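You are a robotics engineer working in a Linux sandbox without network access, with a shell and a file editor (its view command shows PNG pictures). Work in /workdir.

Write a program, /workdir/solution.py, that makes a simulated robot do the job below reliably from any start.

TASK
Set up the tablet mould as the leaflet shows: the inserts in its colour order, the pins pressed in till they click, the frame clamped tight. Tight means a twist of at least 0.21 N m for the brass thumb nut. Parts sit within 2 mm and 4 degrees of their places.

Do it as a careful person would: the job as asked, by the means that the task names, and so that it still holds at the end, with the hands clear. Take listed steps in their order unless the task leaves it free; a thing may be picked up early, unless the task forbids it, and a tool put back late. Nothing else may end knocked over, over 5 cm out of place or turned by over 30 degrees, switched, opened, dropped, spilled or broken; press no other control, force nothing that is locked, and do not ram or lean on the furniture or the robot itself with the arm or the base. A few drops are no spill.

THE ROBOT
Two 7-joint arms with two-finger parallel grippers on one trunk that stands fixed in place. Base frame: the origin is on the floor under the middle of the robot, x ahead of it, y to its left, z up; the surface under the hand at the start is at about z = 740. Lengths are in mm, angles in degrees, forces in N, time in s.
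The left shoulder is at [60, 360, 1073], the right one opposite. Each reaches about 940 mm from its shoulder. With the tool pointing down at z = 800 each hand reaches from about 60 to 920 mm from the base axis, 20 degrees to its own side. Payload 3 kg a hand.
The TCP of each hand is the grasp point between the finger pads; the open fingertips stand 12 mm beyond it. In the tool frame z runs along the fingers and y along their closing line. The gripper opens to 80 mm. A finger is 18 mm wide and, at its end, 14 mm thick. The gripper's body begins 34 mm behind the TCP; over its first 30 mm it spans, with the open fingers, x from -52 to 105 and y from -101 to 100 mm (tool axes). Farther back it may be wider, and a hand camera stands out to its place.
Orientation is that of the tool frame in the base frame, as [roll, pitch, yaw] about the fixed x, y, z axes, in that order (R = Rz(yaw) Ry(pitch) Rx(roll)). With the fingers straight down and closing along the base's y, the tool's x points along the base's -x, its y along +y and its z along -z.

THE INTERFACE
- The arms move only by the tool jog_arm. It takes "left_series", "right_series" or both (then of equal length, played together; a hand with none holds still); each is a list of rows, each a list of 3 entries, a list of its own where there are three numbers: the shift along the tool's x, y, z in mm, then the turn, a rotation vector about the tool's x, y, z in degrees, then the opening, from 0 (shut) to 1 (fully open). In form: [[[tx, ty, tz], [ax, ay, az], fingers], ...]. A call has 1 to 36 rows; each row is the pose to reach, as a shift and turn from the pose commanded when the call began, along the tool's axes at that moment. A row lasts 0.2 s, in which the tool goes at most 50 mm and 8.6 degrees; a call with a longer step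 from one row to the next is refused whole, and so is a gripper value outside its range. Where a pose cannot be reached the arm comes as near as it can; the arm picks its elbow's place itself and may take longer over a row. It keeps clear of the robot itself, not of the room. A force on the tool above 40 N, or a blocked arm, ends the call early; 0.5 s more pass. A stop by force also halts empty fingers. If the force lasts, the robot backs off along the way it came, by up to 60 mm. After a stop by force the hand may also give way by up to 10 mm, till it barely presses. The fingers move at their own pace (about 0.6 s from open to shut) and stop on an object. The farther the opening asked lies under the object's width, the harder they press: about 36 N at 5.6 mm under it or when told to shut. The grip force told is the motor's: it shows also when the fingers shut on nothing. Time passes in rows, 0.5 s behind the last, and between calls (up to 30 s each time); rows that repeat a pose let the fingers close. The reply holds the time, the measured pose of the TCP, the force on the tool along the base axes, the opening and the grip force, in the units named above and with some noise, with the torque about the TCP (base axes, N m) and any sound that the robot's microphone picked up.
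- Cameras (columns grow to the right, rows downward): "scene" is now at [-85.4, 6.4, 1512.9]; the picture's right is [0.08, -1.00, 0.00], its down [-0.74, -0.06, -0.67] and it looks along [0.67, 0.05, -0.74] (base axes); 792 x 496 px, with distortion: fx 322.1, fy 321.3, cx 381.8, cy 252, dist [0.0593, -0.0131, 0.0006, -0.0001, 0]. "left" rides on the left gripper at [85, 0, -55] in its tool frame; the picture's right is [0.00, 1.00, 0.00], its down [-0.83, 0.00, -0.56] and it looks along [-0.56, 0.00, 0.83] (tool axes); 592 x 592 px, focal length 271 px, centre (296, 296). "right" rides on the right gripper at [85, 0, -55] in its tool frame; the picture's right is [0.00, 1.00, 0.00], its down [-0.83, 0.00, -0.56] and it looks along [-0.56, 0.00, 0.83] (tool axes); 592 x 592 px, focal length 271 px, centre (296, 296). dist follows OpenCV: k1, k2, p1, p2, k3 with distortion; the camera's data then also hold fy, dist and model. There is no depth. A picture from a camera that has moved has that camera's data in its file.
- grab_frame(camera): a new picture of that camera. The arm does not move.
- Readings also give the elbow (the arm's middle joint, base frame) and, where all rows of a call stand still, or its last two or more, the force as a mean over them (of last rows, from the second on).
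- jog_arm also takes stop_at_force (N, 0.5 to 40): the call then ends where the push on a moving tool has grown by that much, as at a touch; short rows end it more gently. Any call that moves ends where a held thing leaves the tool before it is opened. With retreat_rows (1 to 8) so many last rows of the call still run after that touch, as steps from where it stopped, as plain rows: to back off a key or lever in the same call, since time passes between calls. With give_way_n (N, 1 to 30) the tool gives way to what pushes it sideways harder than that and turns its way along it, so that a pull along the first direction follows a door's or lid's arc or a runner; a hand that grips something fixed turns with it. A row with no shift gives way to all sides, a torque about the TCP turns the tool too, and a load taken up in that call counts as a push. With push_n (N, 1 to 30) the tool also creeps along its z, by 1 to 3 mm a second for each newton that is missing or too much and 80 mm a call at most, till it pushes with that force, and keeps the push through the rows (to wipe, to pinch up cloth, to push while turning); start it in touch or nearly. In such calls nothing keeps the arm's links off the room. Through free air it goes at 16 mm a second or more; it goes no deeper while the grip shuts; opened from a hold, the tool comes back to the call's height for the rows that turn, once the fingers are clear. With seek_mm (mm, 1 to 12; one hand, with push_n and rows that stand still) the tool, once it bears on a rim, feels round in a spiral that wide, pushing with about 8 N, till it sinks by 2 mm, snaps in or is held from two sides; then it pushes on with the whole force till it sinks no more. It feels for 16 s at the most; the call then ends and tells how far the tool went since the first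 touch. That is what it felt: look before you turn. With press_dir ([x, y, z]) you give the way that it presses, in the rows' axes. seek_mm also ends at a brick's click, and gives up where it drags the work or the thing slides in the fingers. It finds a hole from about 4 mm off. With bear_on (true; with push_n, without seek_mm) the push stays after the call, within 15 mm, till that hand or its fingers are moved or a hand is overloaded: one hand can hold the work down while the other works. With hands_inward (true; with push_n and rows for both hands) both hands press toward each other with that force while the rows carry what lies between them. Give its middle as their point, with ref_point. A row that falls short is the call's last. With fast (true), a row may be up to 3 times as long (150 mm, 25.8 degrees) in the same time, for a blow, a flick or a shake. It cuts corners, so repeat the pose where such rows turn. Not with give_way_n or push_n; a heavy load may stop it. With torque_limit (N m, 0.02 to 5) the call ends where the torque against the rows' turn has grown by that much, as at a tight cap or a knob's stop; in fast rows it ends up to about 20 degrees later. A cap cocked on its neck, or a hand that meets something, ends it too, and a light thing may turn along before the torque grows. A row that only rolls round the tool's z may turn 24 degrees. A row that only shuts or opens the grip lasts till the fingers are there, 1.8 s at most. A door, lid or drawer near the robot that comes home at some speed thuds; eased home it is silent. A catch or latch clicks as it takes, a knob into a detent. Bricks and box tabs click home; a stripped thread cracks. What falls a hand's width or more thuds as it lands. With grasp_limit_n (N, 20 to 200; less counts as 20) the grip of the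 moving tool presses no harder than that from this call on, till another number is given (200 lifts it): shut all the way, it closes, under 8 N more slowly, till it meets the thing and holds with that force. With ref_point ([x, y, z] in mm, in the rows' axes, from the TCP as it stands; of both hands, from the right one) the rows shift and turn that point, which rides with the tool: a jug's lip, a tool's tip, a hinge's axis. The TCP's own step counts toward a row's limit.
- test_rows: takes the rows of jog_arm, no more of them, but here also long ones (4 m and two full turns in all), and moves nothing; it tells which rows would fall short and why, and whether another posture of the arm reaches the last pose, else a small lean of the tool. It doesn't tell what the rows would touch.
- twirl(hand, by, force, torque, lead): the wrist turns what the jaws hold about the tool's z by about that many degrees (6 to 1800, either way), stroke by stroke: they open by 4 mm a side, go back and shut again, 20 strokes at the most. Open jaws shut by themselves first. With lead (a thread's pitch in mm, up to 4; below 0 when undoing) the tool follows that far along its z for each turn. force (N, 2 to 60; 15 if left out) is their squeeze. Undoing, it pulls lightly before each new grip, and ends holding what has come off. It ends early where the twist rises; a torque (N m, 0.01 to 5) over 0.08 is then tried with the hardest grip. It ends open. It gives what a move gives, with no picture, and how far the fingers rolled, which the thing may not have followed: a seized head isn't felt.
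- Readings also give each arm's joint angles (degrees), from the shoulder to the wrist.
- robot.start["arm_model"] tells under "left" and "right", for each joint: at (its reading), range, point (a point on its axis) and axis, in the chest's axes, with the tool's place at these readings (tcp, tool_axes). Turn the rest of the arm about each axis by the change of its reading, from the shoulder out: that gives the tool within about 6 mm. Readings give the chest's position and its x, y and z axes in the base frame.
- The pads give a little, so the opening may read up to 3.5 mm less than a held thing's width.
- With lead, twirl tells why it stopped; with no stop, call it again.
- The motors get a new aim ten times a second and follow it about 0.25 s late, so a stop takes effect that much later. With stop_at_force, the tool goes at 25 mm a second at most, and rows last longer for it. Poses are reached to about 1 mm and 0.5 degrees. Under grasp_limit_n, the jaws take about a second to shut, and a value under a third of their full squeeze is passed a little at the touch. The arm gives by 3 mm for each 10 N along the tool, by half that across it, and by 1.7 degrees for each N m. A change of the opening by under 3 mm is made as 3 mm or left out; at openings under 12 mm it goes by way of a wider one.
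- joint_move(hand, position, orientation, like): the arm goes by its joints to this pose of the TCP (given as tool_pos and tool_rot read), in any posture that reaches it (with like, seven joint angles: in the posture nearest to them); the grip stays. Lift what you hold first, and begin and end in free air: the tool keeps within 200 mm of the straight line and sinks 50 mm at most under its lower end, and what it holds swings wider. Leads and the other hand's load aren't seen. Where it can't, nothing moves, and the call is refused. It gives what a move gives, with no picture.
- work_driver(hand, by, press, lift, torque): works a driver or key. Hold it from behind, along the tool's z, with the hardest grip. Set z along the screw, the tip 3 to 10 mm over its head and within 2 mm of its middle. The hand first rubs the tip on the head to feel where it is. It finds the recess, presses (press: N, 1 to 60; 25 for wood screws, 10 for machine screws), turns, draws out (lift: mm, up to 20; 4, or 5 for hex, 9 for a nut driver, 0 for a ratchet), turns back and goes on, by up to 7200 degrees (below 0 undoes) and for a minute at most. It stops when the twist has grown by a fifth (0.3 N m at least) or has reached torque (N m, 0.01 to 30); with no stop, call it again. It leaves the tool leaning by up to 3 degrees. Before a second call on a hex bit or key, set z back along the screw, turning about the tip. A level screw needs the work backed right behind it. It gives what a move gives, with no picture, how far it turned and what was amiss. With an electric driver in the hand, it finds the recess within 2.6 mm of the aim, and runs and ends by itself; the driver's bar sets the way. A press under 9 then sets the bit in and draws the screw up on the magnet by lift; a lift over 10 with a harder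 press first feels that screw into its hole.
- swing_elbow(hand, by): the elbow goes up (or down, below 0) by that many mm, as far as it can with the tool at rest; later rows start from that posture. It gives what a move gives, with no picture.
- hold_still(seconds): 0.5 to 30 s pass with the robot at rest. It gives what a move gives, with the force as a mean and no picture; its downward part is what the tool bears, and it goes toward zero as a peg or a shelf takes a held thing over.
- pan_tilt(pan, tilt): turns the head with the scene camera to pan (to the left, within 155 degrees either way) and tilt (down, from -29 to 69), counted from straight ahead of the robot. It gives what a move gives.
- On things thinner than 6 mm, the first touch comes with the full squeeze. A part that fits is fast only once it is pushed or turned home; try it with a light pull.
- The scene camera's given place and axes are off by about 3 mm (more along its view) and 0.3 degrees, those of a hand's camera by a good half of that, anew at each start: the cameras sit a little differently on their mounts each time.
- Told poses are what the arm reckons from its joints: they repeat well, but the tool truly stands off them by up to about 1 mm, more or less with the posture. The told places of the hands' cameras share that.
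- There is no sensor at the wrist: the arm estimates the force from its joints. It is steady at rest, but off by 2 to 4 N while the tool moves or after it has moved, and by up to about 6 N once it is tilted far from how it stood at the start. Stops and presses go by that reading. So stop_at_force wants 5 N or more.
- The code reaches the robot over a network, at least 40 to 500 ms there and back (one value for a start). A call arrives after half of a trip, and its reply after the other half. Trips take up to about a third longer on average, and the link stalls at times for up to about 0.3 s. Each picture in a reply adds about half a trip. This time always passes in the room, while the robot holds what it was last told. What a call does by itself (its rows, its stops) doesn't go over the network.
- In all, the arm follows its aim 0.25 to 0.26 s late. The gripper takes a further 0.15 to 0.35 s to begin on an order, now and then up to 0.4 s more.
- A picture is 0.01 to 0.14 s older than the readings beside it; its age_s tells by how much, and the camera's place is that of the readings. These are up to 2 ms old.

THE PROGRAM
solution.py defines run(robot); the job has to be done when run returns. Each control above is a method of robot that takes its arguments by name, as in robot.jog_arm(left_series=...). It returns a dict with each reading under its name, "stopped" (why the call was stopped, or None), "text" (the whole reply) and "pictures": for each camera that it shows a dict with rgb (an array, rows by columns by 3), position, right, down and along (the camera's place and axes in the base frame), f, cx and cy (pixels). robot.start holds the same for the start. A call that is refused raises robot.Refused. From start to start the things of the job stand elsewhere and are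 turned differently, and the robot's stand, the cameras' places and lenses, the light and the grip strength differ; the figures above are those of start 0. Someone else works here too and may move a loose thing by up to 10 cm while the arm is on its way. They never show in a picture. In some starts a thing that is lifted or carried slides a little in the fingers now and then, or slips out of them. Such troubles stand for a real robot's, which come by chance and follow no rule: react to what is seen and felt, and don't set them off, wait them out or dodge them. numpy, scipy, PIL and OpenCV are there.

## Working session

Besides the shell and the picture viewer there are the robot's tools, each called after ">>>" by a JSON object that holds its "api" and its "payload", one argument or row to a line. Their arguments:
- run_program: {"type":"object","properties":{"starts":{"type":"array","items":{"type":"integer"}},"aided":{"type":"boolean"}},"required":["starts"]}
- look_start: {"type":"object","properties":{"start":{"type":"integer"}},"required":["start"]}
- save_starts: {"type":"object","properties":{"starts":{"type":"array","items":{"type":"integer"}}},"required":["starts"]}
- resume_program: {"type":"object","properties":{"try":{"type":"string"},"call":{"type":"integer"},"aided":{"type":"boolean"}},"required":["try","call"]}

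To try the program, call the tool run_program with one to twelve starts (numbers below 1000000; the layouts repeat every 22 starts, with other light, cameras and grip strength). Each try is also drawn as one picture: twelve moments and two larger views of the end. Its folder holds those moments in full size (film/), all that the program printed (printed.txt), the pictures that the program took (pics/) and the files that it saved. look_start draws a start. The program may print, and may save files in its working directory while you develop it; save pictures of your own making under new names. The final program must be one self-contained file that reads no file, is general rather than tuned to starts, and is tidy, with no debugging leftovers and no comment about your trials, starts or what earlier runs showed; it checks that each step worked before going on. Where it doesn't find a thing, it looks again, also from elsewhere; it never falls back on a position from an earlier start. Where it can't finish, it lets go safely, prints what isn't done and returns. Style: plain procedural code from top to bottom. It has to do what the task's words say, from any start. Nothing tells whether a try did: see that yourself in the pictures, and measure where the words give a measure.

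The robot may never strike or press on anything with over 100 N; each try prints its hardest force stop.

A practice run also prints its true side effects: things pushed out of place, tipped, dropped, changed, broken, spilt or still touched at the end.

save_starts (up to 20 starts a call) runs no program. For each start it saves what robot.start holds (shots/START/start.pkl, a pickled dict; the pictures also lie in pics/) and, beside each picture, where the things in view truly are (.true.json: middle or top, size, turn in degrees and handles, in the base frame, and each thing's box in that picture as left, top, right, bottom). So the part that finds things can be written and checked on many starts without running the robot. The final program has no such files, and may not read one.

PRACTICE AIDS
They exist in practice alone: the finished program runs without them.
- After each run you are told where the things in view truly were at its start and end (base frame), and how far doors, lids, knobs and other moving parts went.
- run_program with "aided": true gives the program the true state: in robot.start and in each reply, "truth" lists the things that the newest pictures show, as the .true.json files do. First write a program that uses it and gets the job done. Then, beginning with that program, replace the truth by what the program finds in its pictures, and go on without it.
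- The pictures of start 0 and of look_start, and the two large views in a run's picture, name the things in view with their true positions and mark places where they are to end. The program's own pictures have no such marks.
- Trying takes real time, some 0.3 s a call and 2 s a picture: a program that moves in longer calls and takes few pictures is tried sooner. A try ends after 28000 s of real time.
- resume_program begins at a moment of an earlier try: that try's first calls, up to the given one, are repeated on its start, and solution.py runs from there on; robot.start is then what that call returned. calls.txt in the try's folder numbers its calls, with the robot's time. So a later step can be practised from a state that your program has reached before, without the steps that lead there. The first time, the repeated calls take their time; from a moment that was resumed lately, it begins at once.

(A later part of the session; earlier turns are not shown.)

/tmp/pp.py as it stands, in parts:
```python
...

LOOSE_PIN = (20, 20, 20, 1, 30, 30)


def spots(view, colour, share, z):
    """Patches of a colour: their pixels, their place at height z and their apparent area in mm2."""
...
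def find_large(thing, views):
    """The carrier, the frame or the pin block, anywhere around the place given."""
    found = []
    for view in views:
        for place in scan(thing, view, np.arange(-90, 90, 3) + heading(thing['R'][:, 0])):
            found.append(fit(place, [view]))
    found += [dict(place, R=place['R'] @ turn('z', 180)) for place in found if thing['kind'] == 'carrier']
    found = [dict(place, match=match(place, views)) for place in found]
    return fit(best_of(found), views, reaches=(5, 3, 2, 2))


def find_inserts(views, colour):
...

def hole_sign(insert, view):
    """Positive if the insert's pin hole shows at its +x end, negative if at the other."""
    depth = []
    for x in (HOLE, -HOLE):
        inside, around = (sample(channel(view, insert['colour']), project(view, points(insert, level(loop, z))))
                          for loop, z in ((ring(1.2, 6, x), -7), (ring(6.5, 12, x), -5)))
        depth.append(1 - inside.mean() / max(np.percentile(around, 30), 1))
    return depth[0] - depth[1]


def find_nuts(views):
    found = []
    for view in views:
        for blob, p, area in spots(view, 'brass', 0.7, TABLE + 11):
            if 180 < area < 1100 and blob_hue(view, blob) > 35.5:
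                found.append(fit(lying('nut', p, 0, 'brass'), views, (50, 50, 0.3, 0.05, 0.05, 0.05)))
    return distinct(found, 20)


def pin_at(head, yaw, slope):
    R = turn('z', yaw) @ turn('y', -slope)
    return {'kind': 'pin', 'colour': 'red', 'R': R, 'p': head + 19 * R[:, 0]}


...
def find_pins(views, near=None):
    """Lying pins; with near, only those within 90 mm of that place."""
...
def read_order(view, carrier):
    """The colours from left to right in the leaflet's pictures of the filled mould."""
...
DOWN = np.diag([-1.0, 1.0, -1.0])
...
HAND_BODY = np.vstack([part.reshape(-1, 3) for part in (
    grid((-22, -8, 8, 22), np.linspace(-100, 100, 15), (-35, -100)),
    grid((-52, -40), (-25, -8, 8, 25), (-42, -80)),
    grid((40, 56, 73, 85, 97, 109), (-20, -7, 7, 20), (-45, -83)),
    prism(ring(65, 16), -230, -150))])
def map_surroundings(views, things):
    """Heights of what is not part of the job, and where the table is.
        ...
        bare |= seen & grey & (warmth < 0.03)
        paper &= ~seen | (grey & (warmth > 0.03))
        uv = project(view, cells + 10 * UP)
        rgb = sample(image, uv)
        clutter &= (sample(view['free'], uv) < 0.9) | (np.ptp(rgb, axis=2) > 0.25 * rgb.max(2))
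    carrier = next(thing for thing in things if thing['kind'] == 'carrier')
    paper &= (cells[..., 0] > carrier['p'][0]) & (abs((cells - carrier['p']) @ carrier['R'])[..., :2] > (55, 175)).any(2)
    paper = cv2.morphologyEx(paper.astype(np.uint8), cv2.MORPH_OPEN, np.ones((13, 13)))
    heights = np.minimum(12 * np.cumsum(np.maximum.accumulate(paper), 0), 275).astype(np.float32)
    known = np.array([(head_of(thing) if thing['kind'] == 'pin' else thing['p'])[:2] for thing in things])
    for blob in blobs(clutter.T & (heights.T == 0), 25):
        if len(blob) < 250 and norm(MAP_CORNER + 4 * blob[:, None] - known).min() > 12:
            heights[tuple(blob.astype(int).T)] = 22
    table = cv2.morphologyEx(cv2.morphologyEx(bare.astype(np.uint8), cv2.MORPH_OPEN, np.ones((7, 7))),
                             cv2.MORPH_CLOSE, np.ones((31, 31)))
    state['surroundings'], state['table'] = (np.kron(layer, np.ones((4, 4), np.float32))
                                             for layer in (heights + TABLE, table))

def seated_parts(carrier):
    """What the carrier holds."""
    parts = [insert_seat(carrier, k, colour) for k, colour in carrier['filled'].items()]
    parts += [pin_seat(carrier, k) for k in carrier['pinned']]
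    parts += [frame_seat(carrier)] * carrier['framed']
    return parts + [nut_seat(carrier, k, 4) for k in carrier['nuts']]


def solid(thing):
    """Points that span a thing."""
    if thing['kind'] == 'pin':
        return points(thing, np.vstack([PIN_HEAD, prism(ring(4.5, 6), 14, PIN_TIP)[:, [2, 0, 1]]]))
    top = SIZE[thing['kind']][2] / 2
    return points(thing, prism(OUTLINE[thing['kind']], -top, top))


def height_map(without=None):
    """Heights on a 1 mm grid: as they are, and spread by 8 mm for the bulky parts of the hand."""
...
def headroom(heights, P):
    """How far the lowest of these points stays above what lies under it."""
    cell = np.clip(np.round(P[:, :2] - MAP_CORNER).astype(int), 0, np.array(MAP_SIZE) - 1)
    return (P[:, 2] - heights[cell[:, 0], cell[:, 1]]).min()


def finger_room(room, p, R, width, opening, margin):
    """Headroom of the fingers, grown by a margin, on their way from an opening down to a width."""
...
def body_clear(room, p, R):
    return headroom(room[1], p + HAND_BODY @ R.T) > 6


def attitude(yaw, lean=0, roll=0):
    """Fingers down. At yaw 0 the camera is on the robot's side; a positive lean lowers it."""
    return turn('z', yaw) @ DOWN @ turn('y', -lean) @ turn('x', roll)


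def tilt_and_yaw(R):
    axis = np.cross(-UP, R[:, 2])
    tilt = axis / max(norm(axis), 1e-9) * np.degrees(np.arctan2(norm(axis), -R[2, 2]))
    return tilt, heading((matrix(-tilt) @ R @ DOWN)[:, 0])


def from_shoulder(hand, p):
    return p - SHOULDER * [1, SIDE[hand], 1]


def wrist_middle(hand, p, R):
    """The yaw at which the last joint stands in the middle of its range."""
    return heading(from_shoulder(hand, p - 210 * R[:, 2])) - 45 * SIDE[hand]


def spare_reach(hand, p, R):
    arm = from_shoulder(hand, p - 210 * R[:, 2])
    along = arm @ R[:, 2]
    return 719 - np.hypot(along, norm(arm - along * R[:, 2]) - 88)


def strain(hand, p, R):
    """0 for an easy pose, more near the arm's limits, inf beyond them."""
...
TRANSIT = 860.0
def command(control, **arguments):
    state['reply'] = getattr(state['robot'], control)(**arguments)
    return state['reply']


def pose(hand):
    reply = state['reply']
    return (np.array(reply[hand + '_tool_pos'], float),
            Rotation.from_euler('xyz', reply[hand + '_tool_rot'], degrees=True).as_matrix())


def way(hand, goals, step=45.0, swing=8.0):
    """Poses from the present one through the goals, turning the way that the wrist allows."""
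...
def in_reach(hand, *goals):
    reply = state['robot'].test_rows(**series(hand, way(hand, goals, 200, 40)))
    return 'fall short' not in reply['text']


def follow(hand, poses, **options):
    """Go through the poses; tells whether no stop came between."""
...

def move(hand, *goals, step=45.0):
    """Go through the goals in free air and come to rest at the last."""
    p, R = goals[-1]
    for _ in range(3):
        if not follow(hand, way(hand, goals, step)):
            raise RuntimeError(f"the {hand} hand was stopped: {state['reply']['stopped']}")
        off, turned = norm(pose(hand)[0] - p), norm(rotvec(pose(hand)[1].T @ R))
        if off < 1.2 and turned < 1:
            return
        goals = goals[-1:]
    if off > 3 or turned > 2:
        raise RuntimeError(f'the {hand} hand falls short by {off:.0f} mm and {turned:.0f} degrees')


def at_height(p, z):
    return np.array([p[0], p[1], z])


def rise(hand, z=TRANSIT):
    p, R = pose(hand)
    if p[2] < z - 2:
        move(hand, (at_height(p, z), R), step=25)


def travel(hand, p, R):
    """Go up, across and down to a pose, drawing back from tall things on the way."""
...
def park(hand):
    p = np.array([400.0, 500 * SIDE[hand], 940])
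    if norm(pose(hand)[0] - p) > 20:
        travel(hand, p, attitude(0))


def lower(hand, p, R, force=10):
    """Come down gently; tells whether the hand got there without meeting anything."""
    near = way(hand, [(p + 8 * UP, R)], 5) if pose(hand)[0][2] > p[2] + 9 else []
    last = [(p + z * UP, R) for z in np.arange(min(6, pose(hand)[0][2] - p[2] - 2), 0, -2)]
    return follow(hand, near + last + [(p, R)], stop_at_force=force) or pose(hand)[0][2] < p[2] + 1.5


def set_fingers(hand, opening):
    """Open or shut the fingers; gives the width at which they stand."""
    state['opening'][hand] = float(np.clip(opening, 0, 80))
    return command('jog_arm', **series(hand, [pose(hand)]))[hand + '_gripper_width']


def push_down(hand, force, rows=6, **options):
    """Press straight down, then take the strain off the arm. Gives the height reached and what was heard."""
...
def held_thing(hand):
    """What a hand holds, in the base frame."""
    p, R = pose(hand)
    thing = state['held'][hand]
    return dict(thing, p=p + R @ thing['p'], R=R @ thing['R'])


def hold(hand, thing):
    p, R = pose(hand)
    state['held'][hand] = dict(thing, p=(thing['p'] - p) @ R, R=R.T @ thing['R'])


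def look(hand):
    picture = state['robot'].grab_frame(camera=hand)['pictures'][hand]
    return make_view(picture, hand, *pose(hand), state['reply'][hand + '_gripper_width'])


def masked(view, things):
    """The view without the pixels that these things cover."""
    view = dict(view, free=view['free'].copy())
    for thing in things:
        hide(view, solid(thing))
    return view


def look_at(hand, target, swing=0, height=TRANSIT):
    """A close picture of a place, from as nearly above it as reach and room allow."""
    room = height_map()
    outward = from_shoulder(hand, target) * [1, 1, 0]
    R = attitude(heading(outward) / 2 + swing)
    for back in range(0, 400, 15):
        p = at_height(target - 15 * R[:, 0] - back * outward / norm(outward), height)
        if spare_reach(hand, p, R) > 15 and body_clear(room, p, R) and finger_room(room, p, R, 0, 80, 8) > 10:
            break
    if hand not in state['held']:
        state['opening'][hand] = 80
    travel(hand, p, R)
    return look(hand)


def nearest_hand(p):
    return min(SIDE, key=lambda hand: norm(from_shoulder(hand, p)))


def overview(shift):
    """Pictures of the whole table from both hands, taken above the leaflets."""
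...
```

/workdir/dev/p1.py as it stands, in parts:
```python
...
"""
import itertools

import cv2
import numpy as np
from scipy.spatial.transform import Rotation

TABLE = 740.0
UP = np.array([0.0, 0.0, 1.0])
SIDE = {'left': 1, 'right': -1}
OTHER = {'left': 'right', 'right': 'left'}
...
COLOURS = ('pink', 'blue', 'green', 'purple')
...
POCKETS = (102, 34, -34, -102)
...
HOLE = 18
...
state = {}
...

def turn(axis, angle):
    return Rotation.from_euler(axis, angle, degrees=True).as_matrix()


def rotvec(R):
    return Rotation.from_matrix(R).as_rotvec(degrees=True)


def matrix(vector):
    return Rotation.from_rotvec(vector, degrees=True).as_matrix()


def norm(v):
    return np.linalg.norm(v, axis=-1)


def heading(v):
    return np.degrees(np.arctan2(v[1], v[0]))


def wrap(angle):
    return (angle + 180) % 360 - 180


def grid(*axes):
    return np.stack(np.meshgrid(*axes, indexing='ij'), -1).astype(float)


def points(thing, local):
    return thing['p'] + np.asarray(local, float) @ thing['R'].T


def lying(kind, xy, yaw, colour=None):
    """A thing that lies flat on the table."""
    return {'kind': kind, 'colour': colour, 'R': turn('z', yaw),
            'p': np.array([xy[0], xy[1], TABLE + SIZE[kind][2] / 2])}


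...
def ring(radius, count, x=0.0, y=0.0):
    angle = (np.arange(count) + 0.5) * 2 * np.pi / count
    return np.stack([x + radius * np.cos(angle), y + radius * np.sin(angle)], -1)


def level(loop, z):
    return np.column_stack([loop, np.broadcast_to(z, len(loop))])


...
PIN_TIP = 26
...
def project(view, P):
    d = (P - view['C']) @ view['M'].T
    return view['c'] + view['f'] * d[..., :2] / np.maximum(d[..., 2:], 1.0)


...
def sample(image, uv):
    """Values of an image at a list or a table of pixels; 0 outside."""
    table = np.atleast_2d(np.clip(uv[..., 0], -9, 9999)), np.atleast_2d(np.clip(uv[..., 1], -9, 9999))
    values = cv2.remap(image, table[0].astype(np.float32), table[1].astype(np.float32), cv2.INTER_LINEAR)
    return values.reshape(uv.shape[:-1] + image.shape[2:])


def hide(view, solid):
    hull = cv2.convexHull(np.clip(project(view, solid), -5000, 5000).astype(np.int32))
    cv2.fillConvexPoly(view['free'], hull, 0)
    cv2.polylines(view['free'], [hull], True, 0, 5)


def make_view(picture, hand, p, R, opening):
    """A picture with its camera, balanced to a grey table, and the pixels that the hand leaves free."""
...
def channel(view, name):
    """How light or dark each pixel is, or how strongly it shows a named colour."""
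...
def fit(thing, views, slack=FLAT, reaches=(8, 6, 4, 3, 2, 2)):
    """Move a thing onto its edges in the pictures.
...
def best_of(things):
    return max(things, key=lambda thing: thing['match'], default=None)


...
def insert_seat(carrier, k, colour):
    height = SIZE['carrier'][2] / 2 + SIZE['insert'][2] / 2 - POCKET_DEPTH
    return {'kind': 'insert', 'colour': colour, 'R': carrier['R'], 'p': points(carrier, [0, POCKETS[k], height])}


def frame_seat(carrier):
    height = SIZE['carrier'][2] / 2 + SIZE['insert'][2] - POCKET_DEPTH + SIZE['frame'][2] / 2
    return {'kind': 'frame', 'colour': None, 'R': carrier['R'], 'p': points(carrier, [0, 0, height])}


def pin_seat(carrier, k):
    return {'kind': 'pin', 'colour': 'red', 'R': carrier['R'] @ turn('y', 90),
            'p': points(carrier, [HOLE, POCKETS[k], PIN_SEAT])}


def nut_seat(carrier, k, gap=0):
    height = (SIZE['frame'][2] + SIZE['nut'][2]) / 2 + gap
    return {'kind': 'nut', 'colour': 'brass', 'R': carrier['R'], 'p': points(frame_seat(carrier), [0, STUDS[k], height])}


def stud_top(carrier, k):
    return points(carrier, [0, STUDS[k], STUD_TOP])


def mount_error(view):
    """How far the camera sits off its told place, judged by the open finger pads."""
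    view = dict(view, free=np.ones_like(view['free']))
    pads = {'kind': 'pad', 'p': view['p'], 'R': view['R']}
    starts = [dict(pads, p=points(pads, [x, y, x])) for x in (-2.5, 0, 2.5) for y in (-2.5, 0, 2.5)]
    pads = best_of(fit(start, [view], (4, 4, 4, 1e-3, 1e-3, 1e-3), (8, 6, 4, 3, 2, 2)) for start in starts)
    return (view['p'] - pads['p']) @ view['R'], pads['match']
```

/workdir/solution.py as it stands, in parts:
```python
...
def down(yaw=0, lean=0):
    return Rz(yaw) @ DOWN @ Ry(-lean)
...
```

```bash
cd /workdir; python3 - <<'E'
import re
s=open('dev/p1.py').read()
s=s.replace('''import itertools

import cv2
import numpy as np
from scipy.spatial.transform import Rotation
''','''import heapq
import itertools

import cv2
import numpy as np
''')
s=s.replace('''def turn(axis, angle):
    return Rotation.from_euler(axis, angle, degrees=True).as_matrix()


def rotvec(R):
    return Rotation.from_matrix(R).as_rotvec(degrees=True)


def matrix(vector):
    return Rotation.from_rotvec(vector, degrees=True).as_matrix()
''','''def matrix(vector):
    return cv2.Rodrigues(np.radians(np.array(vector, float)))[0]


def rotvec(R):
    return np.degrees(cv2.Rodrigues(R)[0][:, 0])


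def turn(axis, angle):
    return matrix([angle * (name == axis) for name in 'xyz'])


def swing_onto(a, b):
    """The shortest turn from one direction to another, as a rotation vector."""
    axis = np.cross(a, b)
    return axis / max(norm(axis), 1e-9) * np.degrees(np.arctan2(norm(axis), np.dot(a, b)))
''')
open('dev/p1.py','w').write(s)
s=open('dev/p2.py').read()
s=s.replace('''LOOSE_PIN = (20, 20, 20, 1, 30, 30)


''','''SURE = {'carrier': 0.55, 'frame': 0.55, 'block': 0.5, 'insert': 0.42, 'nut': 0.5, 'pin': 0.64}


def sure(thing):
    return thing is not None and thing['match'] > SURE[thing['kind']]


''')
s=s.replace('''    found += [dict(place, R=place['R'] @ turn('z', 180)) for place in found if thing['kind'] == 'carrier']
''','''    if thing['kind'] == 'carrier' and not thing['filled']:
        found += [dict(place, R=place['R'] @ turn('z', 180)) for place in found]
''')
a=s.index('def hole_sign'); b=s.index('def find_nuts')
s=s[:a]+'''def hole_lead(insert, views):
    """Positive if the insert's pin hole shows at its +x end, negative if at the other."""
    depth = {HOLE: [0], -HOLE: [0]}
    for view, x in itertools.product(views, depth):
        inside, around = (project(view, points(insert, level(loop, z)))
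                          for loop, z in ((ring(1.2, 6, x), -7), (ring(6.5, 12, x), -5)))
        if sample(view['free'], around).min() > 0.9:
            tint = channel(view, insert['colour'])
            depth[x].append(1 - sample(tint, inside).mean() / max(np.percentile(sample(tint, around), 30), 1))
    return max(depth[HOLE]) - max(depth[-HOLE])


'''+s[b:]
open('dev/p2.py','w').write(s)
s=open('dev/p3.py').read()
s=s.replace('''    axis = np.cross(-UP, R[:, 2])
    tilt = axis / max(norm(axis), 1e-9) * np.degrees(np.arctan2(norm(axis), -R[2, 2]))
''','''    tilt = swing_onto(-UP, R[:, 2])
''')
s=s.replace('''    reply = state['reply']
    return (np.array(reply[hand + '_tool_pos'], float),
            Rotation.from_euler('xyz', reply[hand + '_tool_rot'], degrees=True).as_matrix())
''','''    roll, pitch, yaw = state['reply'][hand + '_tool_rot']
    return np.array(state['reply'][hand + '_tool_pos'], float), turn('z', yaw) @ turn('y', pitch) @ turn('x', roll)
''')
s=s.replace('''    heights = np.minimum(12 * np.cumsum(np.maximum.accumulate(paper), 0), 275).astype(np.float32)
''','''    behind = np.maximum.accumulate(cv2.dilate(paper, np.ones((5, 1))))
    heights = np.minimum(12 * np.cumsum(behind, 0), 275).astype(np.float32)
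''')
open('dev/p3.py','w').write(s)
E
cat > dev/p4.py <<'E'


# ---------------------------------------------------------------- keeping track of the things

NEAR_FLAT = (50, 50, 1, 0.3, 0.3, 50)


def loose(kind, colour=None):
    return [thing for thing in state['loose'] if thing['kind'] == kind and colour in (None, thing['colour'])]


def forget(things):
    state['loose'] = [thing for thing in state['loose'] if not any(thing is other for other in things)]


def name_of(thing):
    return f"the {thing['colour'] or ''} {thing['kind']}".replace('  ', ' ')


def without_fitted(views):
    """The views without the pins and nuts that are already on the mould."""
    fitted = [part for part in seated_parts(state['carrier']) if part['kind'] in ('pin', 'nut')]
    return [masked(view, fitted) for view in views]


def calibrate(views):
    for hand in SIDE:
        own = [view for view in views if view['hand'] == hand]
        state['mount'][hand] = np.median([mount_error(view)[0] for view in own], 0)
        for view in own:
            view['C'] = view['C'] + view['R'] @ state['mount'][hand]


def survey(shift):
    """Find everything anew."""
    views = overview(shift)
    if not state['mount']:
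        calibrate(views + state['first views'])
    carrier = find_large(state['carrier'], views)
    if not sure(carrier):
        raise RuntimeError('the carrier is not to be seen')
    state['carrier'].update(carrier)
    views = without_fitted(views)
    found = [find_large(lying('block', carrier['p'] - [110, 290, 0], 0, 'wood'), views)]
    if not carrier['framed']:
        found.append(find_large(lying('frame', carrier['p'] - [100, 0, 0], 0), views))
    found += [best_of(find_inserts(views, colour)) for colour in COLOURS if colour not in carrier['filled'].values()]
    state['loose'] = [thing for thing in found + find_nuts(views) + find_pins(views) if sure(thing)]
    map_surroundings(views, [carrier] + state['loose'])


def locate(thing, views):
    """Bring the place of the carrier, the frame or the block up to date; tells whether it was seen."""
    seen = fit(thing, views, NEAR_FLAT)
    if seen['match'] < 0.7:
        anew = find_large(thing, views)
        if anew['match'] > seen['match'] + 0.1:
            seen = fit(anew, views, NEAR_FLAT, (3, 2, 2))
    if sure(seen):
        thing.update(lying(thing['kind'], seen['p'], heading(seen['R'][:, 0]), thing['colour']))
    return sure(seen)


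def close_look(hand, thing):
    """Measure a thing and its large neighbours from two sides; gives the thing as it lies now."""
    kind = thing['kind']
    views = without_fitted([look_at(hand, thing['p'], swing * SIDE[hand]) for swing in (35, -35)])
    for large in [state['carrier']] + loose('frame') + loose('block'):
        if large is not thing and norm(solid(large) - thing['p']).min() < 70:
            locate(large, views)
    if kind == 'frame':
        found = [dict(thing, match=1)] if locate(thing, views) else []
    elif kind == 'insert':
        found = [dict(insert, R=insert['R'] @ turn('z', 180 * (hole_lead(insert, views) < 0)))
                 for insert in find_inserts(views, thing['colour'])[:1]]
    elif kind == 'nut':
        found = find_nuts(views)
    else:
        found = [fit(pin, views, (5, 5, 5, 1, 10, 10), (3, 2, 2)) for pin in find_pins(views, thing['p'])]
    found = [seen for seen in found if sure(seen) and norm(seen['p'] - thing['p']) < 130]
    if not found:
        raise RuntimeError(f'{name_of(thing)} is no longer where it was')
    nearest = min(found, key=lambda seen: norm(seen['p'] - thing['p']))
    forget([thing] + [other for other in loose(kind) if any(norm(other['p'] - seen['p']) < 25 for seen in found)])
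    state['loose'] += found
    return nearest


def check_hold(hand):
    if abs(state['reply'][hand + '_gripper_width'] - state['held'][hand]['width']) > 3:
        raise RuntimeError(f"{name_of(state['held'][hand])} has slipped")


def measure_hold(hand, views):
    """See how a thing sits in the fingers; it may have slid along the pads or swivelled between them."""
    check_hold(hand)
    p, R = pose(hand)
    thing = held_thing(hand)
    axes = (R.T @ thing['R']) ** 2
    firm, slid = (np.sqrt(np.append([slide ** 2, 0.5, slide ** 2] @ axes, [0.5, swivel ** 2, 0.5] @ axes))
                  for slide, swivel in ((1.5, 2), (6, 12)))
    seen = fit(thing, views, firm, (5, 4, 3, 2, 2))
    starts = []
    for x, z, swivel in itertools.product((-6, 0, 6), (-4, 2, 8), (-14, 0, 14)):
        S = matrix(swivel * R[:, 1])
        starts.append(dict(thing, p=p + S @ (thing['p'] - p) + R @ [x, 0, z], R=S @ thing['R']))
    moved = best_of(fit(start, views, slid) for start in starts)
    hold(hand, moved if moved['match'] > seen['match'] + 0.08 else seen)


# ---------------------------------------------------------------- taking and laying down

LEANS = (0, 7, -7, 14, -14, 21, -21, 28, -28, 35, -35)
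# Cost, play between a finger and the thing, margin around the fingers.
CARE = ((0, 8, 5), (3, 5, 3), (7, 3, 1.5), (12, 2, 0.5))
DETOUR = 25


def grips(kind):
    """Ways to hold a thing: cost, point on it, yaw of the hand, width, and how far under
    that point the fingers reach at best and at least."""
    if kind == 'insert':
        return [(0, (0, 0, 9), 0, 52, 10, 7), (4, (0, 0, 9), 90, 74, 10, 7)]
    if kind == 'frame':
        return [(abs(x) / 4 + abs(y) / 4, (x, y, 5), 0, 22, 8.5, 6) for x in (0, 9, -9, 18, -18) for y in (0, 68, -68)]
    if kind == 'nut':
        return [(0, (0, 0, 8), yaw, 28, 12, 8) for yaw in range(0, 180, 15)]
    stations = ((0, 7, 9), (1, 11, 9), (2, 4, 9), (5, 15, 9), (2, -3, 9), (3, -19, 15), (9, 19, 9))
    return [(6, (0, 0, 0), 90, 52, 5, 3)] + [(cost + abs(skew) / 3, (x, 0, 0), skew, width, 5, 2)
                                              for cost, x, width in stations for skew in (0, 12, -12, 24, -24)]


def in_fingers(thing, point, p, R):
    """Where a thing will be in the tool frame once the fingers have shut on a point of it."""
    axes = R.T @ thing['R']
    at = (points(thing, point) - p) @ R * [1, 0, 1]
    if thing['kind'] == 'pin' and abs(axes[1, 0]) < 0.7:
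        axes = matrix(swing_onto(axes[:, 0], axes[:, 0] * [1, 0, 1])) @ axes
    return dict(thing, p=at - axes @ point, R=axes, station=point)


def hand_for(thing, held):
    """The pose of a hand that brings what it holds to the pose of this thing."""
    R = thing['R'] @ held['R'].T
    return thing['p'] - R @ held['p'], R


def grasps(things, use):
    """Grasps that reach and room allow, the best first.

    use tells for a hand and its hold on the thing the cost and pose of putting it to use, or None.
    """
    options, ready = [], []
    for thing in things:
        room = height_map(thing)
        rolls = (0, 8, -8, 15, -15) if thing['kind'] == 'pin' else (0,)
        for grip, flip, lean, roll, care in itertools.product(grips(thing['kind']), (0, 180), LEANS, rolls, CARE):
            options.append((grip[0] + abs(lean) / 4 + abs(roll) / 2 + care[0], thing, room, grip, flip, lean, roll, care))
    for n, (cost, thing, room, grip, flip, lean, roll, care) in enumerate(sorted(options, key=lambda o: o[0])):
        while ready and ready[0][0] <= cost:
            yield heapq.heappop(ready)[-1]
        _, point, yaw, width, depth, least = grip
        base = turn('z', heading(thing['R'][:, 0])) if thing['kind'] == 'pin' else thing['R']
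        R = base @ attitude(yaw + flip, lean, roll)
        p = points(thing, point) - R @ [lean / 5, 0, 12]
        p += base[:, 2] * ((9 - abs(lean) / 5) * abs(np.sin(np.radians(lean))) - depth)
        hands = [hand for hand in SIDE if spare_reach(hand, p, R) > 4]
        opening = min(width + 2 * care[1] + (0.35 * abs(yaw) if width < 20 else 0), 80)
        lift = max(0, 1 - finger_room(room, p, R, width, opening, care[2])) if hands else np.inf
        if depth - lift < least or not body_clear(room, p + lift * UP, R):
            continue
        p = p + lift * UP
        held = dict(in_fingers(thing, point, p, R), width=width)
        cost += 1.5 * lift + 10 * sum(norm(p - q) < 5 and norm(rotvec(R.T @ S)) < 6 for q, S in state['tried'])
        for hand in hands:
            goal = use(hand, held)
            total = cost + strain(hand, p, R) + (goal[0] if goal else DETOUR)
            if total < np.inf:
                heapq.heappush(ready, (total, n, hand, {
                    'hand': hand, 'thing': thing, 'p': p, 'R': R, 'opening': opening, 'held': held,
                    'goal': goal and goal[1:], 'cost': total}))
    yield from (entry[-1] for entry in sorted(ready))


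def choose(things, use):
    """The best grasp that the arm confirms."""
    for grasp in itertools.islice(grasps(things, use), 25):
        hand, p, R = grasp['hand'], grasp['p'], grasp['R']
        park(OTHER[hand])
        above = (at_height(p, TRANSIT), R)
        onward = [(at_height(grasp['goal'][0], TRANSIT), grasp['goal'][1]), grasp['goal']] if grasp['goal'] else []
        if in_reach(hand, above, (p, R), above, *onward):
            return grasp
    return None


def take(grasp):
    hand, thing, p, R = grasp['hand'], grasp['thing'], grasp['p'], grasp['R']
    state['tried'].append((p, R))
    state['opening'][hand] = grasp['opening']
    travel(hand, p + 55 * UP, R)
    slack = (5, 5, 0.7, 1, 1, 8) if thing['kind'] == 'pin' else (5, 5, 0.7, 0.3, 0.3, 5 * (thing['kind'] != 'nut') + 0.1)
    seen = fit(thing, [look(hand)], slack)
    if seen['match'] < SURE[thing['kind']] - 0.12 or norm(seen['p'] - thing['p']) > 6:
        raise RuntimeError(f'{name_of(thing)} has moved')
    S = turn('z', wrap(heading(seen['R'][:, 0]) - heading(thing['R'][:, 0])))
    p, R = at_height(seen['p'] + S @ (p - thing['p']), p[2]), S @ R
    move(hand, (p + 22 * UP, R), step=15, fine=True)
    if not lower(hand, p, R):
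        raise RuntimeError(f'something is in the way of {name_of(thing)}')
    width, wanted = set_fingers(hand, 0), grasp['held']['width']
    if not wanted - (16 if thing['kind'] == 'insert' else 3.6) < width < wanted + 2.5:
        raise RuntimeError(f'the fingers missed {name_of(thing)}')
    forget([thing])
    seen['p'][2] = thing['p'][2]
    state['held'][hand] = dict(in_fingers(seen, grasp['held']['station'], *pose(hand)), width=width, size=wanted)
    move(hand, (p + 12 * UP, R), step=4)
    rise(hand, p[2] + 70)
    check_hold(hand)
    state['tried'].pop()


def let_go(hand, play):
    set_fingers(hand, state['held'].pop(hand)['size'] + 2 * play)


def lay_down(hand, receiver):
    """Put what a hand holds on a free part of the table that the receiving hand reaches with ease."""
    held, room = state['held'][hand], height_map()
    free = ((room[0] < TABLE + 1) & (cv2.erode(state['table'], np.ones((31, 31))) > 0)).astype(np.uint8)
    clearance = -cv2.distanceTransform(free, cv2.DIST_L2, 5)
    if held['kind'] == 'pin':
        across = np.cross(held['R'][:, 0], UP)
        across /= norm(across)
        held = dict(held, R=np.column_stack([held['R'][:, 0], across, np.cross(held['R'][:, 0], across)]))
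    places = []
    for xy, yaw in itertools.product(grid(np.arange(440, 820, 30), np.arange(-400, 520, 30)).reshape(-1, 2), range(0, 360, 30)):
        if headroom(clearance, np.append(xy, 0)[None]) < 30:
            continue
        thing = lying(held['kind'], xy, yaw, held['colour'])
        if held['kind'] == 'pin':
            thing = pin_at(thing['p'], yaw, -6.5)
        gap = headroom(clearance, solid(thing) * [1, 1, 0])
        p, R = hand_for(thing, held)
        drop = max(0.5, 1 - finger_room(room, p, R, held['width'], held['size'] + 10, 2),
                   7 - headroom(room[1], p + HAND_BODY @ R.T))
        if gap > 15 and drop < 35:
            cost = (strain(hand, p, R) + drop + max(0, 45 - gap) / 3 + norm(p - pose(hand)[0]) / 150
                    + max(0, 70 - spare_reach(receiver, thing['p'], DOWN)) / 4)
            places.append((cost, thing, p + drop * UP, R))
    park(OTHER[hand])
    for cost, thing, p, R in sorted(places, key=lambda place: place[0])[:20]:
        if cost < np.inf and in_reach(hand, (at_height(p, TRANSIT), R), (p, R)):
            travel(hand, p + 25 * UP, R)
            lower(hand, p, R, 7)
            let_go(hand, 5)
            rise(hand)
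            state['loose'].append(thing)
            return thing
    raise RuntimeError(f'there is no place to lay {name_of(held)} down')


def clear_around(thing):
    """Move aside the part of the job that hems a thing in."""
    others = [other for other in state['loose'] if other is not thing and other['kind'] != 'block']
    for other in sorted(others, key=lambda other: norm(solid(other) - thing['p']).min()):
        if norm(solid(other) - thing['p']).min() < 55:
            grasp = choose([other], lambda hand, held: None)
            if grasp:
                take(grasp)
                lay_down(grasp['hand'], grasp['hand'])
                return
    raise RuntimeError(f'there is no way to take {name_of(thing)}')


def fetch(kind, colour, use, able):
    """Take a thing in such a way that it can be put to use, if need be by laying it down elsewhere first.

    able are the hands that can do so. Gives the hand that holds it.
    """
    for _ in range(5):
        things = loose(kind, colour)
        if not things:
            raise RuntimeError(f"{name_of({'kind': kind, 'colour': colour})} is not to be seen")
        first = next(grasps(things, use), {'thing': things[0], 'hand': nearest_hand(things[0]['p'])})
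        park(OTHER[first['hand']])
        thing = close_look(first['hand'], first['thing'])
        grasp = choose([thing], use)
        if not grasp:
            clear_around(thing)
            continue
        hand = grasp['hand']
        take(grasp)
        if grasp['goal']:
            return hand
        lay_down(hand, hand if hand in able else OTHER[hand])
    raise RuntimeError(f'no useful grip on {name_of(thing)} was found')
E
cat > dev/p5.py <<'E'


# ---------------------------------------------------------------- putting parts in their places

def seat_pose(hand, held, seats, room):
    """Cost and pose of the easiest way for a hand to bring what it holds to one of these seats, or None."""
    ways = []
    for seat in seats:
        p, R = hand_for(seat, held)
        cost = strain(hand, p, R)
        if hand in state['held']:
            cost += norm(rotvec(pose(hand)[1].T @ R)) / 100
        width = held['width'] - 8 * (held['width'] > 48)
        if cost < np.inf and body_clear(room, p, R) and finger_room(room, p, R, width, width + 5, 0) > -2:
            ways.append((cost, p, R))
    return min(ways, key=lambda found: found[0], default=None)


def spun(seat, axis, step):
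    """A seat in all the turns about one of its axes that are the same to it."""
    return [dict(seat, R=seat['R'] @ turn(axis, angle)) for angle in range(0, 360, step)]


def able_hands(p):
    """The hands that reach a place when they lean outward."""
    return [hand for hand in SIDE if spare_reach(hand, p, attitude(0, 25)) > 10]


def line_up(hand, seats, height):
    """Bring a held part over its seat and measure both in one picture. Gives the hand's pose at the seat."""
    last = None
    for _ in range(4):
        found = seat_pose(hand, state['held'][hand], seats(), height_map())
        if not found:
            raise RuntimeError(f"{name_of(state['held'][hand])} does not reach its place as it is held")
        _, p, R = found
        if last and norm(p - last[0]) < 5 and norm(rotvec(R.T @ last[1])) < 5:
            return p, R
        last = p, R
        if norm((pose(hand)[0] - p)[:2]) > 30:
            travel(hand, p + height * UP, R)
        move(hand, (p + height * UP, R))
        view = look(hand)
        measure_hold(hand, [view])
        if not locate(state['carrier'], [masked(view, [held_thing(hand)])]):
            raise RuntimeError('the carrier is no longer where it was')
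    raise RuntimeError(f"{name_of(state['held'][hand])} cannot be lined up")


def tip_height(R):
    """How far the lowest edge of the fingertips lies under the TCP."""
    return 9 * abs(R[2, 0]) - 12 * R[2, 2]


def press_on(hand, top, R, opening, force):
    """Press on a place with the fingertips. Gives how far above it they stay and what was heard."""
    p = top - R @ [9 * R[2, 0] / -0.7, 0, 12]
    p[2] = top[2] + tip_height(R)
    rise(hand, p[2] + 16)
    state['opening'][hand] = opening
    if norm((pose(hand)[0] - p)[:2]) > 20:
        travel(hand, p + 16 * UP, R)
    move(hand, (p + 16 * UP, R))
    set_fingers(hand, opening)
    z, heard = push_down(hand, force, 14)
    rise(hand, p[2] + 45)
    return z - p[2], heard


def presser(top):
    """A hand and an attitude for pressing on a place of the mould."""
    hand = nearest_hand(top)
    park(OTHER[hand])
    yaw = (heading(state['carrier']['R'][:, 0]) + 90) % 180 - 90
    lean = next((lean for lean in range(0, 30, 5) if spare_reach(hand, top, attitude(yaw, lean)) > 20), 30)
    return hand, attitude(yaw, lean)


def inspect(hand, part, slack):
    """Look at a part on the mould from two sides. Gives it as seen, and the views."""
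    views = [look_at(hand, part['p'], swing * SIDE[hand]) for swing in (-25, 25)]
    return fit(part, views, slack), views


def set_insert(k, colour):
    carrier = state['carrier']
    room = height_map()

    def seats():
        return [insert_seat(carrier, k, colour)]

    hand = fetch('insert', colour, lambda hand, held: seat_pose(hand, held, seats(), room), able_hands(seats()[0]['p']))
    p, R = line_up(hand, seats, 50)
    move(hand, (p + 11 * UP, R), step=15, fine=True)
    z, _ = push_down(hand, 14, 8)
    if z > p[2] + 5:
        z, _ = push_down(hand, 14, seek_mm=3)
    if z > p[2] + 5:
        raise RuntimeError(f'the {colour} insert does not go into its pocket')
    size = state['held'][hand]['size']
    let_go(hand, 1 if size < 60 else 3)
    for force in (18, 28):
        gap, _ = press_on(hand, points(seats()[0], [0, 0, 9]), R, size - 12, force)
        if gap < 1:
            break
    seen, views = inspect(hand, seats()[0], (3, 3, 2, 4, 4, 4))
    locate(carrier, [masked(view, [seen]) for view in views])
    seat = seats()[0]
    if (gap > 2 or not sure(seen) or norm(seen['p'] - seat['p']) > 3
            or norm(rotvec(seen['R'].T @ seat['R'])) > 3.5 or hole_lead(seen, views) < 0):
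        raise RuntimeError(f'the {colour} insert does not sit right')
    carrier['filled'][k] = colour


def meeting(giver, pin):
    """Cost and pose for a hand to offer a pin head first, or None if its hold on the pin does not allow it."""
    angle = np.degrees(np.arccos(pin['R'][2, 0]))
    if abs(pin['R'][1, 0]) > 0.3 or not (3 < pin['station'][0] < 16 and 80 < angle < 113):
        return None
    lean, side = 15 + angle / 2, SIDE[giver]
    R = attitude(-90 * side, lean) if pin['R'][0, 0] > 0 else attitude(90 * side, -lean)
    return abs(angle - 91) / 2.5, np.array([state['carrier']['p'][0] - 115, 20 * side, 875]), R


def hand_over(giver):
    """Pass a pin from the hand that holds its shank to the other, which takes it by the head."""
    taker = OTHER[giver]
    offer = meeting(giver, state['held'][giver])
    if not offer:
        raise RuntimeError('the pin lies askew in the fingers')
    travel(giver, *offer[1:])
    state['opening'][taker] = 36
    for back in (60, 25):
        pin = held_thing(giver)
        R = attitude(90 * SIDE[giver], 60)
        R = matrix(swing_onto(R @ turn('y', 30)[:, 2], pin['R'][:, 0])) @ R
        p = points(pin, [-20, 0, 0]) - 3 * R[:, 2]
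        if back == 60:
            travel(taker, p - back * R[:, 2], R)
            measure_hold(giver, [look(giver), hide_fingers(look(taker), giver)])
    move(taker, (p - back * R[:, 2], R), step=20)
    if not follow(taker, way(taker, [(p, R)], 5), stop_at_force=8) and norm(pose(taker)[0] - p) > 3:
        raise RuntimeError('the hands meet before the pin is reached')
    width = set_fingers(taker, 0)
    if not 12 < width < 17:
        raise RuntimeError('the head of the pin was missed')
    state['held'][taker] = dict(in_fingers(pin, (-20, 0, 0), *pose(taker)), width=width, size=15)
    let_go(giver, 10)
    p, R = pose(giver)
    move(giver, (p - 60 * R[:, 2], R), step=15)
    measure_hold(taker, [look(taker), hide_fingers(look(giver), taker)])
    park(giver)
    return taker


def set_pin():
    carrier = state['carrier']
    hand = hand_over(fetch('pin', 'red', meeting, SIDE))
    k = min(set(range(4)) - set(carrier['pinned']), key=lambda k: -SIDE[hand] * pin_seat(carrier, k)['p'][1])
    p, R = line_up(hand, lambda: spun(pin_seat(carrier, k), 'x', 10), 55)
    move(hand, (p + 16 * UP, R), step=15, fine=True)
    z, heard = push_down(hand, 25, seek_mm=4)
    if z > p[2] + 8:
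        raise RuntimeError('the pin does not find its hole')
    let_go(hand, 8)
    carrier['pinned'].append(k)
    rise(hand, p[2] + 45)
    if 'snap' in heard:
        state['clicked'].add(k)


def press_pin(k):
    """Make sure that a pin stands in its hole and is home."""
    carrier = state['carrier']
    hand, R = presser(pin_seat(carrier, k)['p'])
    seen, views = inspect(hand, pin_seat(carrier, k), (6, 1, 1, 1, 2, 2))
    locate(carrier, views)
    seat = pin_seat(carrier, k)
    if seen['match'] < 0.45 or norm((seen['p'] - seat['p'])[:2]) > 4:
        carrier['pinned'].remove(k)
        state['clicked'].discard(k)
        raise RuntimeError('a pin does not stand in its hole')
    if k in state['clicked'] and seen['p'][2] < seat['p'][2] + 2.5:
        return
    gap, heard = press_on(hand, points(seat, [-PIN_TIP, 0, 0]), R, 0, 28)
    if gap > 2.5 and 'snap' not in heard:
        raise RuntimeError('a pin does not click home')
    state['clicked'].add(k)


def set_frame():
    carrier = state['carrier']
    room = height_map()

    def seats():
        return spun(frame_seat(carrier), 'z', 180)

    def use(hand, held):
        return seat_pose(hand, held, seats(), room) if held['station'][1] == 0 else None

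    hand = fetch('frame', None, use, able_hands(carrier['p']))
    for yaw in (0, 0.5, -0.5):
        p, R = line_up(hand, seats, 60)
        R = turn('z', yaw) @ R
        move(hand, (p + 30 * UP, R), step=15, fine=True)
        follow(hand, way(hand, [(p, R)], 2), stop_at_force=10)
        if pose(hand)[0][2] > p[2] + 4:
            push_down(hand, 10, seek_mm=2)
        if pose(hand)[0][2] < p[2] + 4:
            break
        rise(hand, p[2] + 60)
    else:
        raise RuntimeError('the frame does not go over the studs')
    let_go(hand, 3)
    rise(hand)
    seen, views = inspect(hand, frame_seat(carrier), (3, 3, 3, 2, 2, 3))
    if not sure(seen) or norm(seen['p'] - frame_seat(carrier)['p']) > 4:
        raise RuntimeError('the frame does not sit right')
    carrier['framed'] = True
    locate(carrier, views)


# ---------------------------------------------------------------- the nuts

TORQUE = 0.32
PITCH = 1.25


def upright_hand(top, room):
    """The hand that can stand upright over a stud and turn about it, or None."""
    hand = nearest_hand(top)
    if spare_reach(hand, top, DOWN) > 12 and all(body_clear(room, top, attitude(yaw)) for yaw in range(0, 360, 20)):
        return hand
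    return None


def draw_near(k):
    """Draw the mould by a stud until a hand can work on that stud."""
    carrier, room = state['carrier'], height_map()
    for _ in range(3):
        top = stud_top(carrier, k)
        if upright_hand(top, room):
            return
        hand = nearest_hand(top)
        park(OTHER[hand])
        R = attitude(heading(from_shoulder(hand, top)) / 2, 25)
        if not locate(carrier, [look_at(hand, top)]):
            raise RuntimeError('the carrier is no longer where it was')
        top = stud_top(carrier, k)
        pull = next((d for d in range(5, 60, 5) if upright_hand(top - [d - 4, 0, 0], room)), 60)
        p = top - R @ [5, 0, 12]
        p[2] = top[2] - 10 + tip_height(R)
        state['opening'][hand] = 24
        travel(hand, p + 25 * UP, R)
        if not lower(hand, p, R) or not 5 < set_fingers(hand, 0) < 10:
            raise RuntimeError('the stud was missed')
        follow(hand, way(hand, [(p - [pull, 0, 0], R)], 4))
        set_fingers(hand, 24)
        rise(hand)
        carrier['p'] = carrier['p'] - [pull / 3, 0, 0]
        views = [look_at(hand, carrier['p'])]
        seen = find_large(carrier, views)
        if not sure(seen):
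            raise RuntimeError('the carrier is no longer where it was')
        carrier.update(seen)
        room = height_map()
    raise RuntimeError('a stud stays out of reach')


def twirl(hand, angle):
    """Screw a nut down; tells whether the torque was reached."""
    reply = command('twirl', hand=hand, by=angle, lead=PITCH, torque=TORQUE, force=25)
    state['opening'][hand] = reply[hand + '_gripper_width']
    return 'torque asked' in str(reply['stopped'])


def start_nut(k):
    """Set a nut on its stud and run it most of the way down."""
    carrier = state['carrier']
    draw_near(k)
    room = height_map()
    worker = upright_hand(stud_top(carrier, k), room)

    def seats():
        return spun(nut_seat(carrier, k, 7), 'z', 15)

    def use(hand, held):
        return seat_pose(hand, held, seats(), room) if hand == worker and held['R'][2, 2] < -0.998 else None

    hand = fetch('nut', 'brass', use, [worker])
    p, R = line_up(hand, seats, 45)
    if R[2, 2] > -0.995:
        raise RuntimeError('the nut lies askew in the fingers')
    move(hand, (p + 10 * UP, R), step=15, fine=True)
    z, _ = push_down(hand, 8, seek_mm=3)
    if z > p[2] + 3.5:
        raise RuntimeError('the nut does not find its stud')
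    state['held'].pop(hand)
    carrier['nuts'].append(k)
    twirl(hand, 1440)
    rise(hand, p[2] + 45)


def tighten(k):
    """Turn a nut until it takes the torque. Gives the angle that this took."""
    carrier = state['carrier']
    hand = nearest_hand(stud_top(carrier, k))
    park(OTHER[hand])
    state['opening'][hand] = 44
    top = stud_top(carrier, k)
    R = attitude(wrist_middle(hand, top, DOWN) + 45 * SIDE[hand])
    travel(hand, top + 50 * UP, R)
    view = look(hand)
    locate(carrier, [view])
    seen = fit(nut_seat(carrier, k, 2), [view], (1, 1, 4, 0.5, 0.5, 0.1))
    if seen['match'] < 0.35:
        carrier['nuts'].remove(k)
        raise RuntimeError('a nut is not on its stud')
    home = nut_seat(carrier, k)['p']
    p = at_height((home + seen['p']) / 2, max(seen['p'][2], home[2]) + 7.5)
    move(hand, (p + 20 * UP, R), step=15, fine=True)
    if not lower(hand, p, R):
        raise RuntimeError('something is in the way of a nut')
    angle, tight = 0, False
    while not tight and angle < 2400 and pose(hand)[0][2] > home[2] + 4.5:
        tight = twirl(hand, 480)
        angle += abs(state['reply'].get('fingers rolled', 480))
    rise(hand, p[2] + 45)
    if not tight:
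        raise RuntimeError('a nut does not come tight')
    return angle


# ---------------------------------------------------------------- the job

SHIFTS = ((0, 0, 0), (40, -50, 12), (-10, 50, -12), (70, 20, 0))


def read_leaflet():
    """The colour order, once two looks at the leaflet agree on it."""
    carrier, readings = state['carrier'], []
    hand = nearest_hand(carrier['p'])
    park(OTHER[hand])
    for x, y, z in ((-110, -60, 930), (-110, 30, 910), (-70, -20, 960), (-140, 90, 900), (-140, -120, 900), (-60, 60, 920)):
        travel(hand, at_height(carrier['p'] + [x, y, 0], z), attitude(0, 30))
        order = read_order(look(hand), carrier)
        if order and order in readings:
            state['order'] = order
            return
        readings.append(order)
    raise RuntimeError('the leaflet cannot be read')


def free_hands():
    """Get both hands out of the work and lay down what they still hold."""
    for hand in sorted(SIDE, key=lambda hand: hand in state['held']):
        width = state['reply'][hand + '_gripper_width']
        if hand in state['held'] and width < 2:
            del state['held'][hand]
        if hand not in state['held'] and state['opening'][hand] == 0:
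            set_fingers(hand, width + 14)
        p, R = pose(hand)
        if R[2, 2] > -0.7:
            move(hand, (p - 50 * R[:, 2], R), step=15)
        rise(hand)
    for hand in list(state['held']):
        lay_down(hand, hand)


def attempt(step, *arguments, tries=5):
    """Do a step; after a mishap free the hands, find everything anew and try again."""
    for n in range(tries):
        try:
            if n:
                free_hands()
                survey(SHIFTS[n % len(SHIFTS)])
            return step(*arguments)
        except (RuntimeError, state['robot'].Refused) as trouble:
            print(f'Trouble: {trouble}')
            if n == tries - 1:
                raise


def find_parts():
    if 'surroundings' not in state:
        survey(SHIFTS[0])


def pin_step():
    carrier = state['carrier']
    if set(carrier['pinned']) == state['pressed']:
        set_pin()
    k = carrier['pinned'][-1]
    press_pin(k)
    state['pressed'].add(k)


def nut_step(k, finish):
    if k not in state['carrier']['nuts']:
        start_nut(k)
    return tighten(k) if finish else None


def run(robot):
    carrier = dict(lying('carrier', (700, 80), 0), filled={}, pinned=[], framed=False, nuts=[])
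    state.update(robot=robot, reply=robot.start, opening={'left': 80, 'right': 80}, gain={}, mount={}, held={},
                 carrier=carrier, loose=[], tried=[], clicked=set(), pressed=set())
    state['first views'] = [make_view(robot.start['pictures'][hand], hand, *pose(hand), 80) for hand in SIDE]
    remaining = ['the inserts', 'the pins', 'the frame', 'the nuts']
    try:
        attempt(find_parts)
        attempt(read_leaflet)
        for k, colour in enumerate(state['order']):
            attempt(set_insert, k, colour)
        remaining.pop(0)
        for _ in POCKETS:
            attempt(pin_step)
        remaining.pop(0)
        attempt(set_frame)
        remaining.pop(0)
        for k in range(2):
            attempt(draw_near, k)
        attempt(nut_step, 0, False)
        attempt(nut_step, 1, True)
        for k in (0, 1, 0, 1, 0, 1):
            if attempt(nut_step, k, True) < 30:
                break
        remaining.pop(0)
    except (RuntimeError, robot.Refused):
        print('Not done:', ', '.join(remaining))
    try:
        free_hands()
        for hand in SIDE:
            park(hand)
    except (RuntimeError, robot.Refused) as trouble:
        print(f'The hands could not be cleared: {trouble}')
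    if not remaining:
        print('The mould is set up:', ', '.join(state['order']))
E
python3 - <<'E'
s=open('/workdir/dev/p3.py').read()
s=s.replace('''def move(hand, *goals, step=45.0):
    """Go through the goals in free air and come to rest at the last."""''','''def move(hand, *goals, step=45.0, fine=False):
    """Go through the goals in free air and come to rest at the last."""''')
s=s.replace("if off < 1.2 and turned < 1:","if (off < 0.5 and turned < 0.2) if fine else (off < 2 and turned < 1.2):")
s=s.replace('''def look_at(''','''def hide_fingers(view, hand):
    """The view without the pixels that the other hand's fingertips cover."""
    p, R = pose(hand)
    inner = state['reply'][hand + '_gripper_width'] / 2
    for side in (1, -1):
        hide(view, p + grid((-9, 9), side * (inner + np.array([0, 14])), (-20, 12)).reshape(-1, 3) @ R.T)
    return view


def look_at(''')
open('/workdir/dev/p3.py','w').write(s)
E
cat dev/p[1-5].py > /tmp/pp.py; python3 -m pyflakes /tmp/pp.py; wc /tmp/pp.py; cat runs/013_start0/calls.txt | head -5; grep -n "Refused" -r runs/*/solution.py | head -3
```

```text
 1634  9094 69244 /tmp/pp.py
1 1.8 s jog_arm
2 1.8 s grab_frame
3 1.9 s grab_frame
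4 2.0 s grab_frame
5 4.2 s jog_arm
python3.13: No module named pyflakes
```

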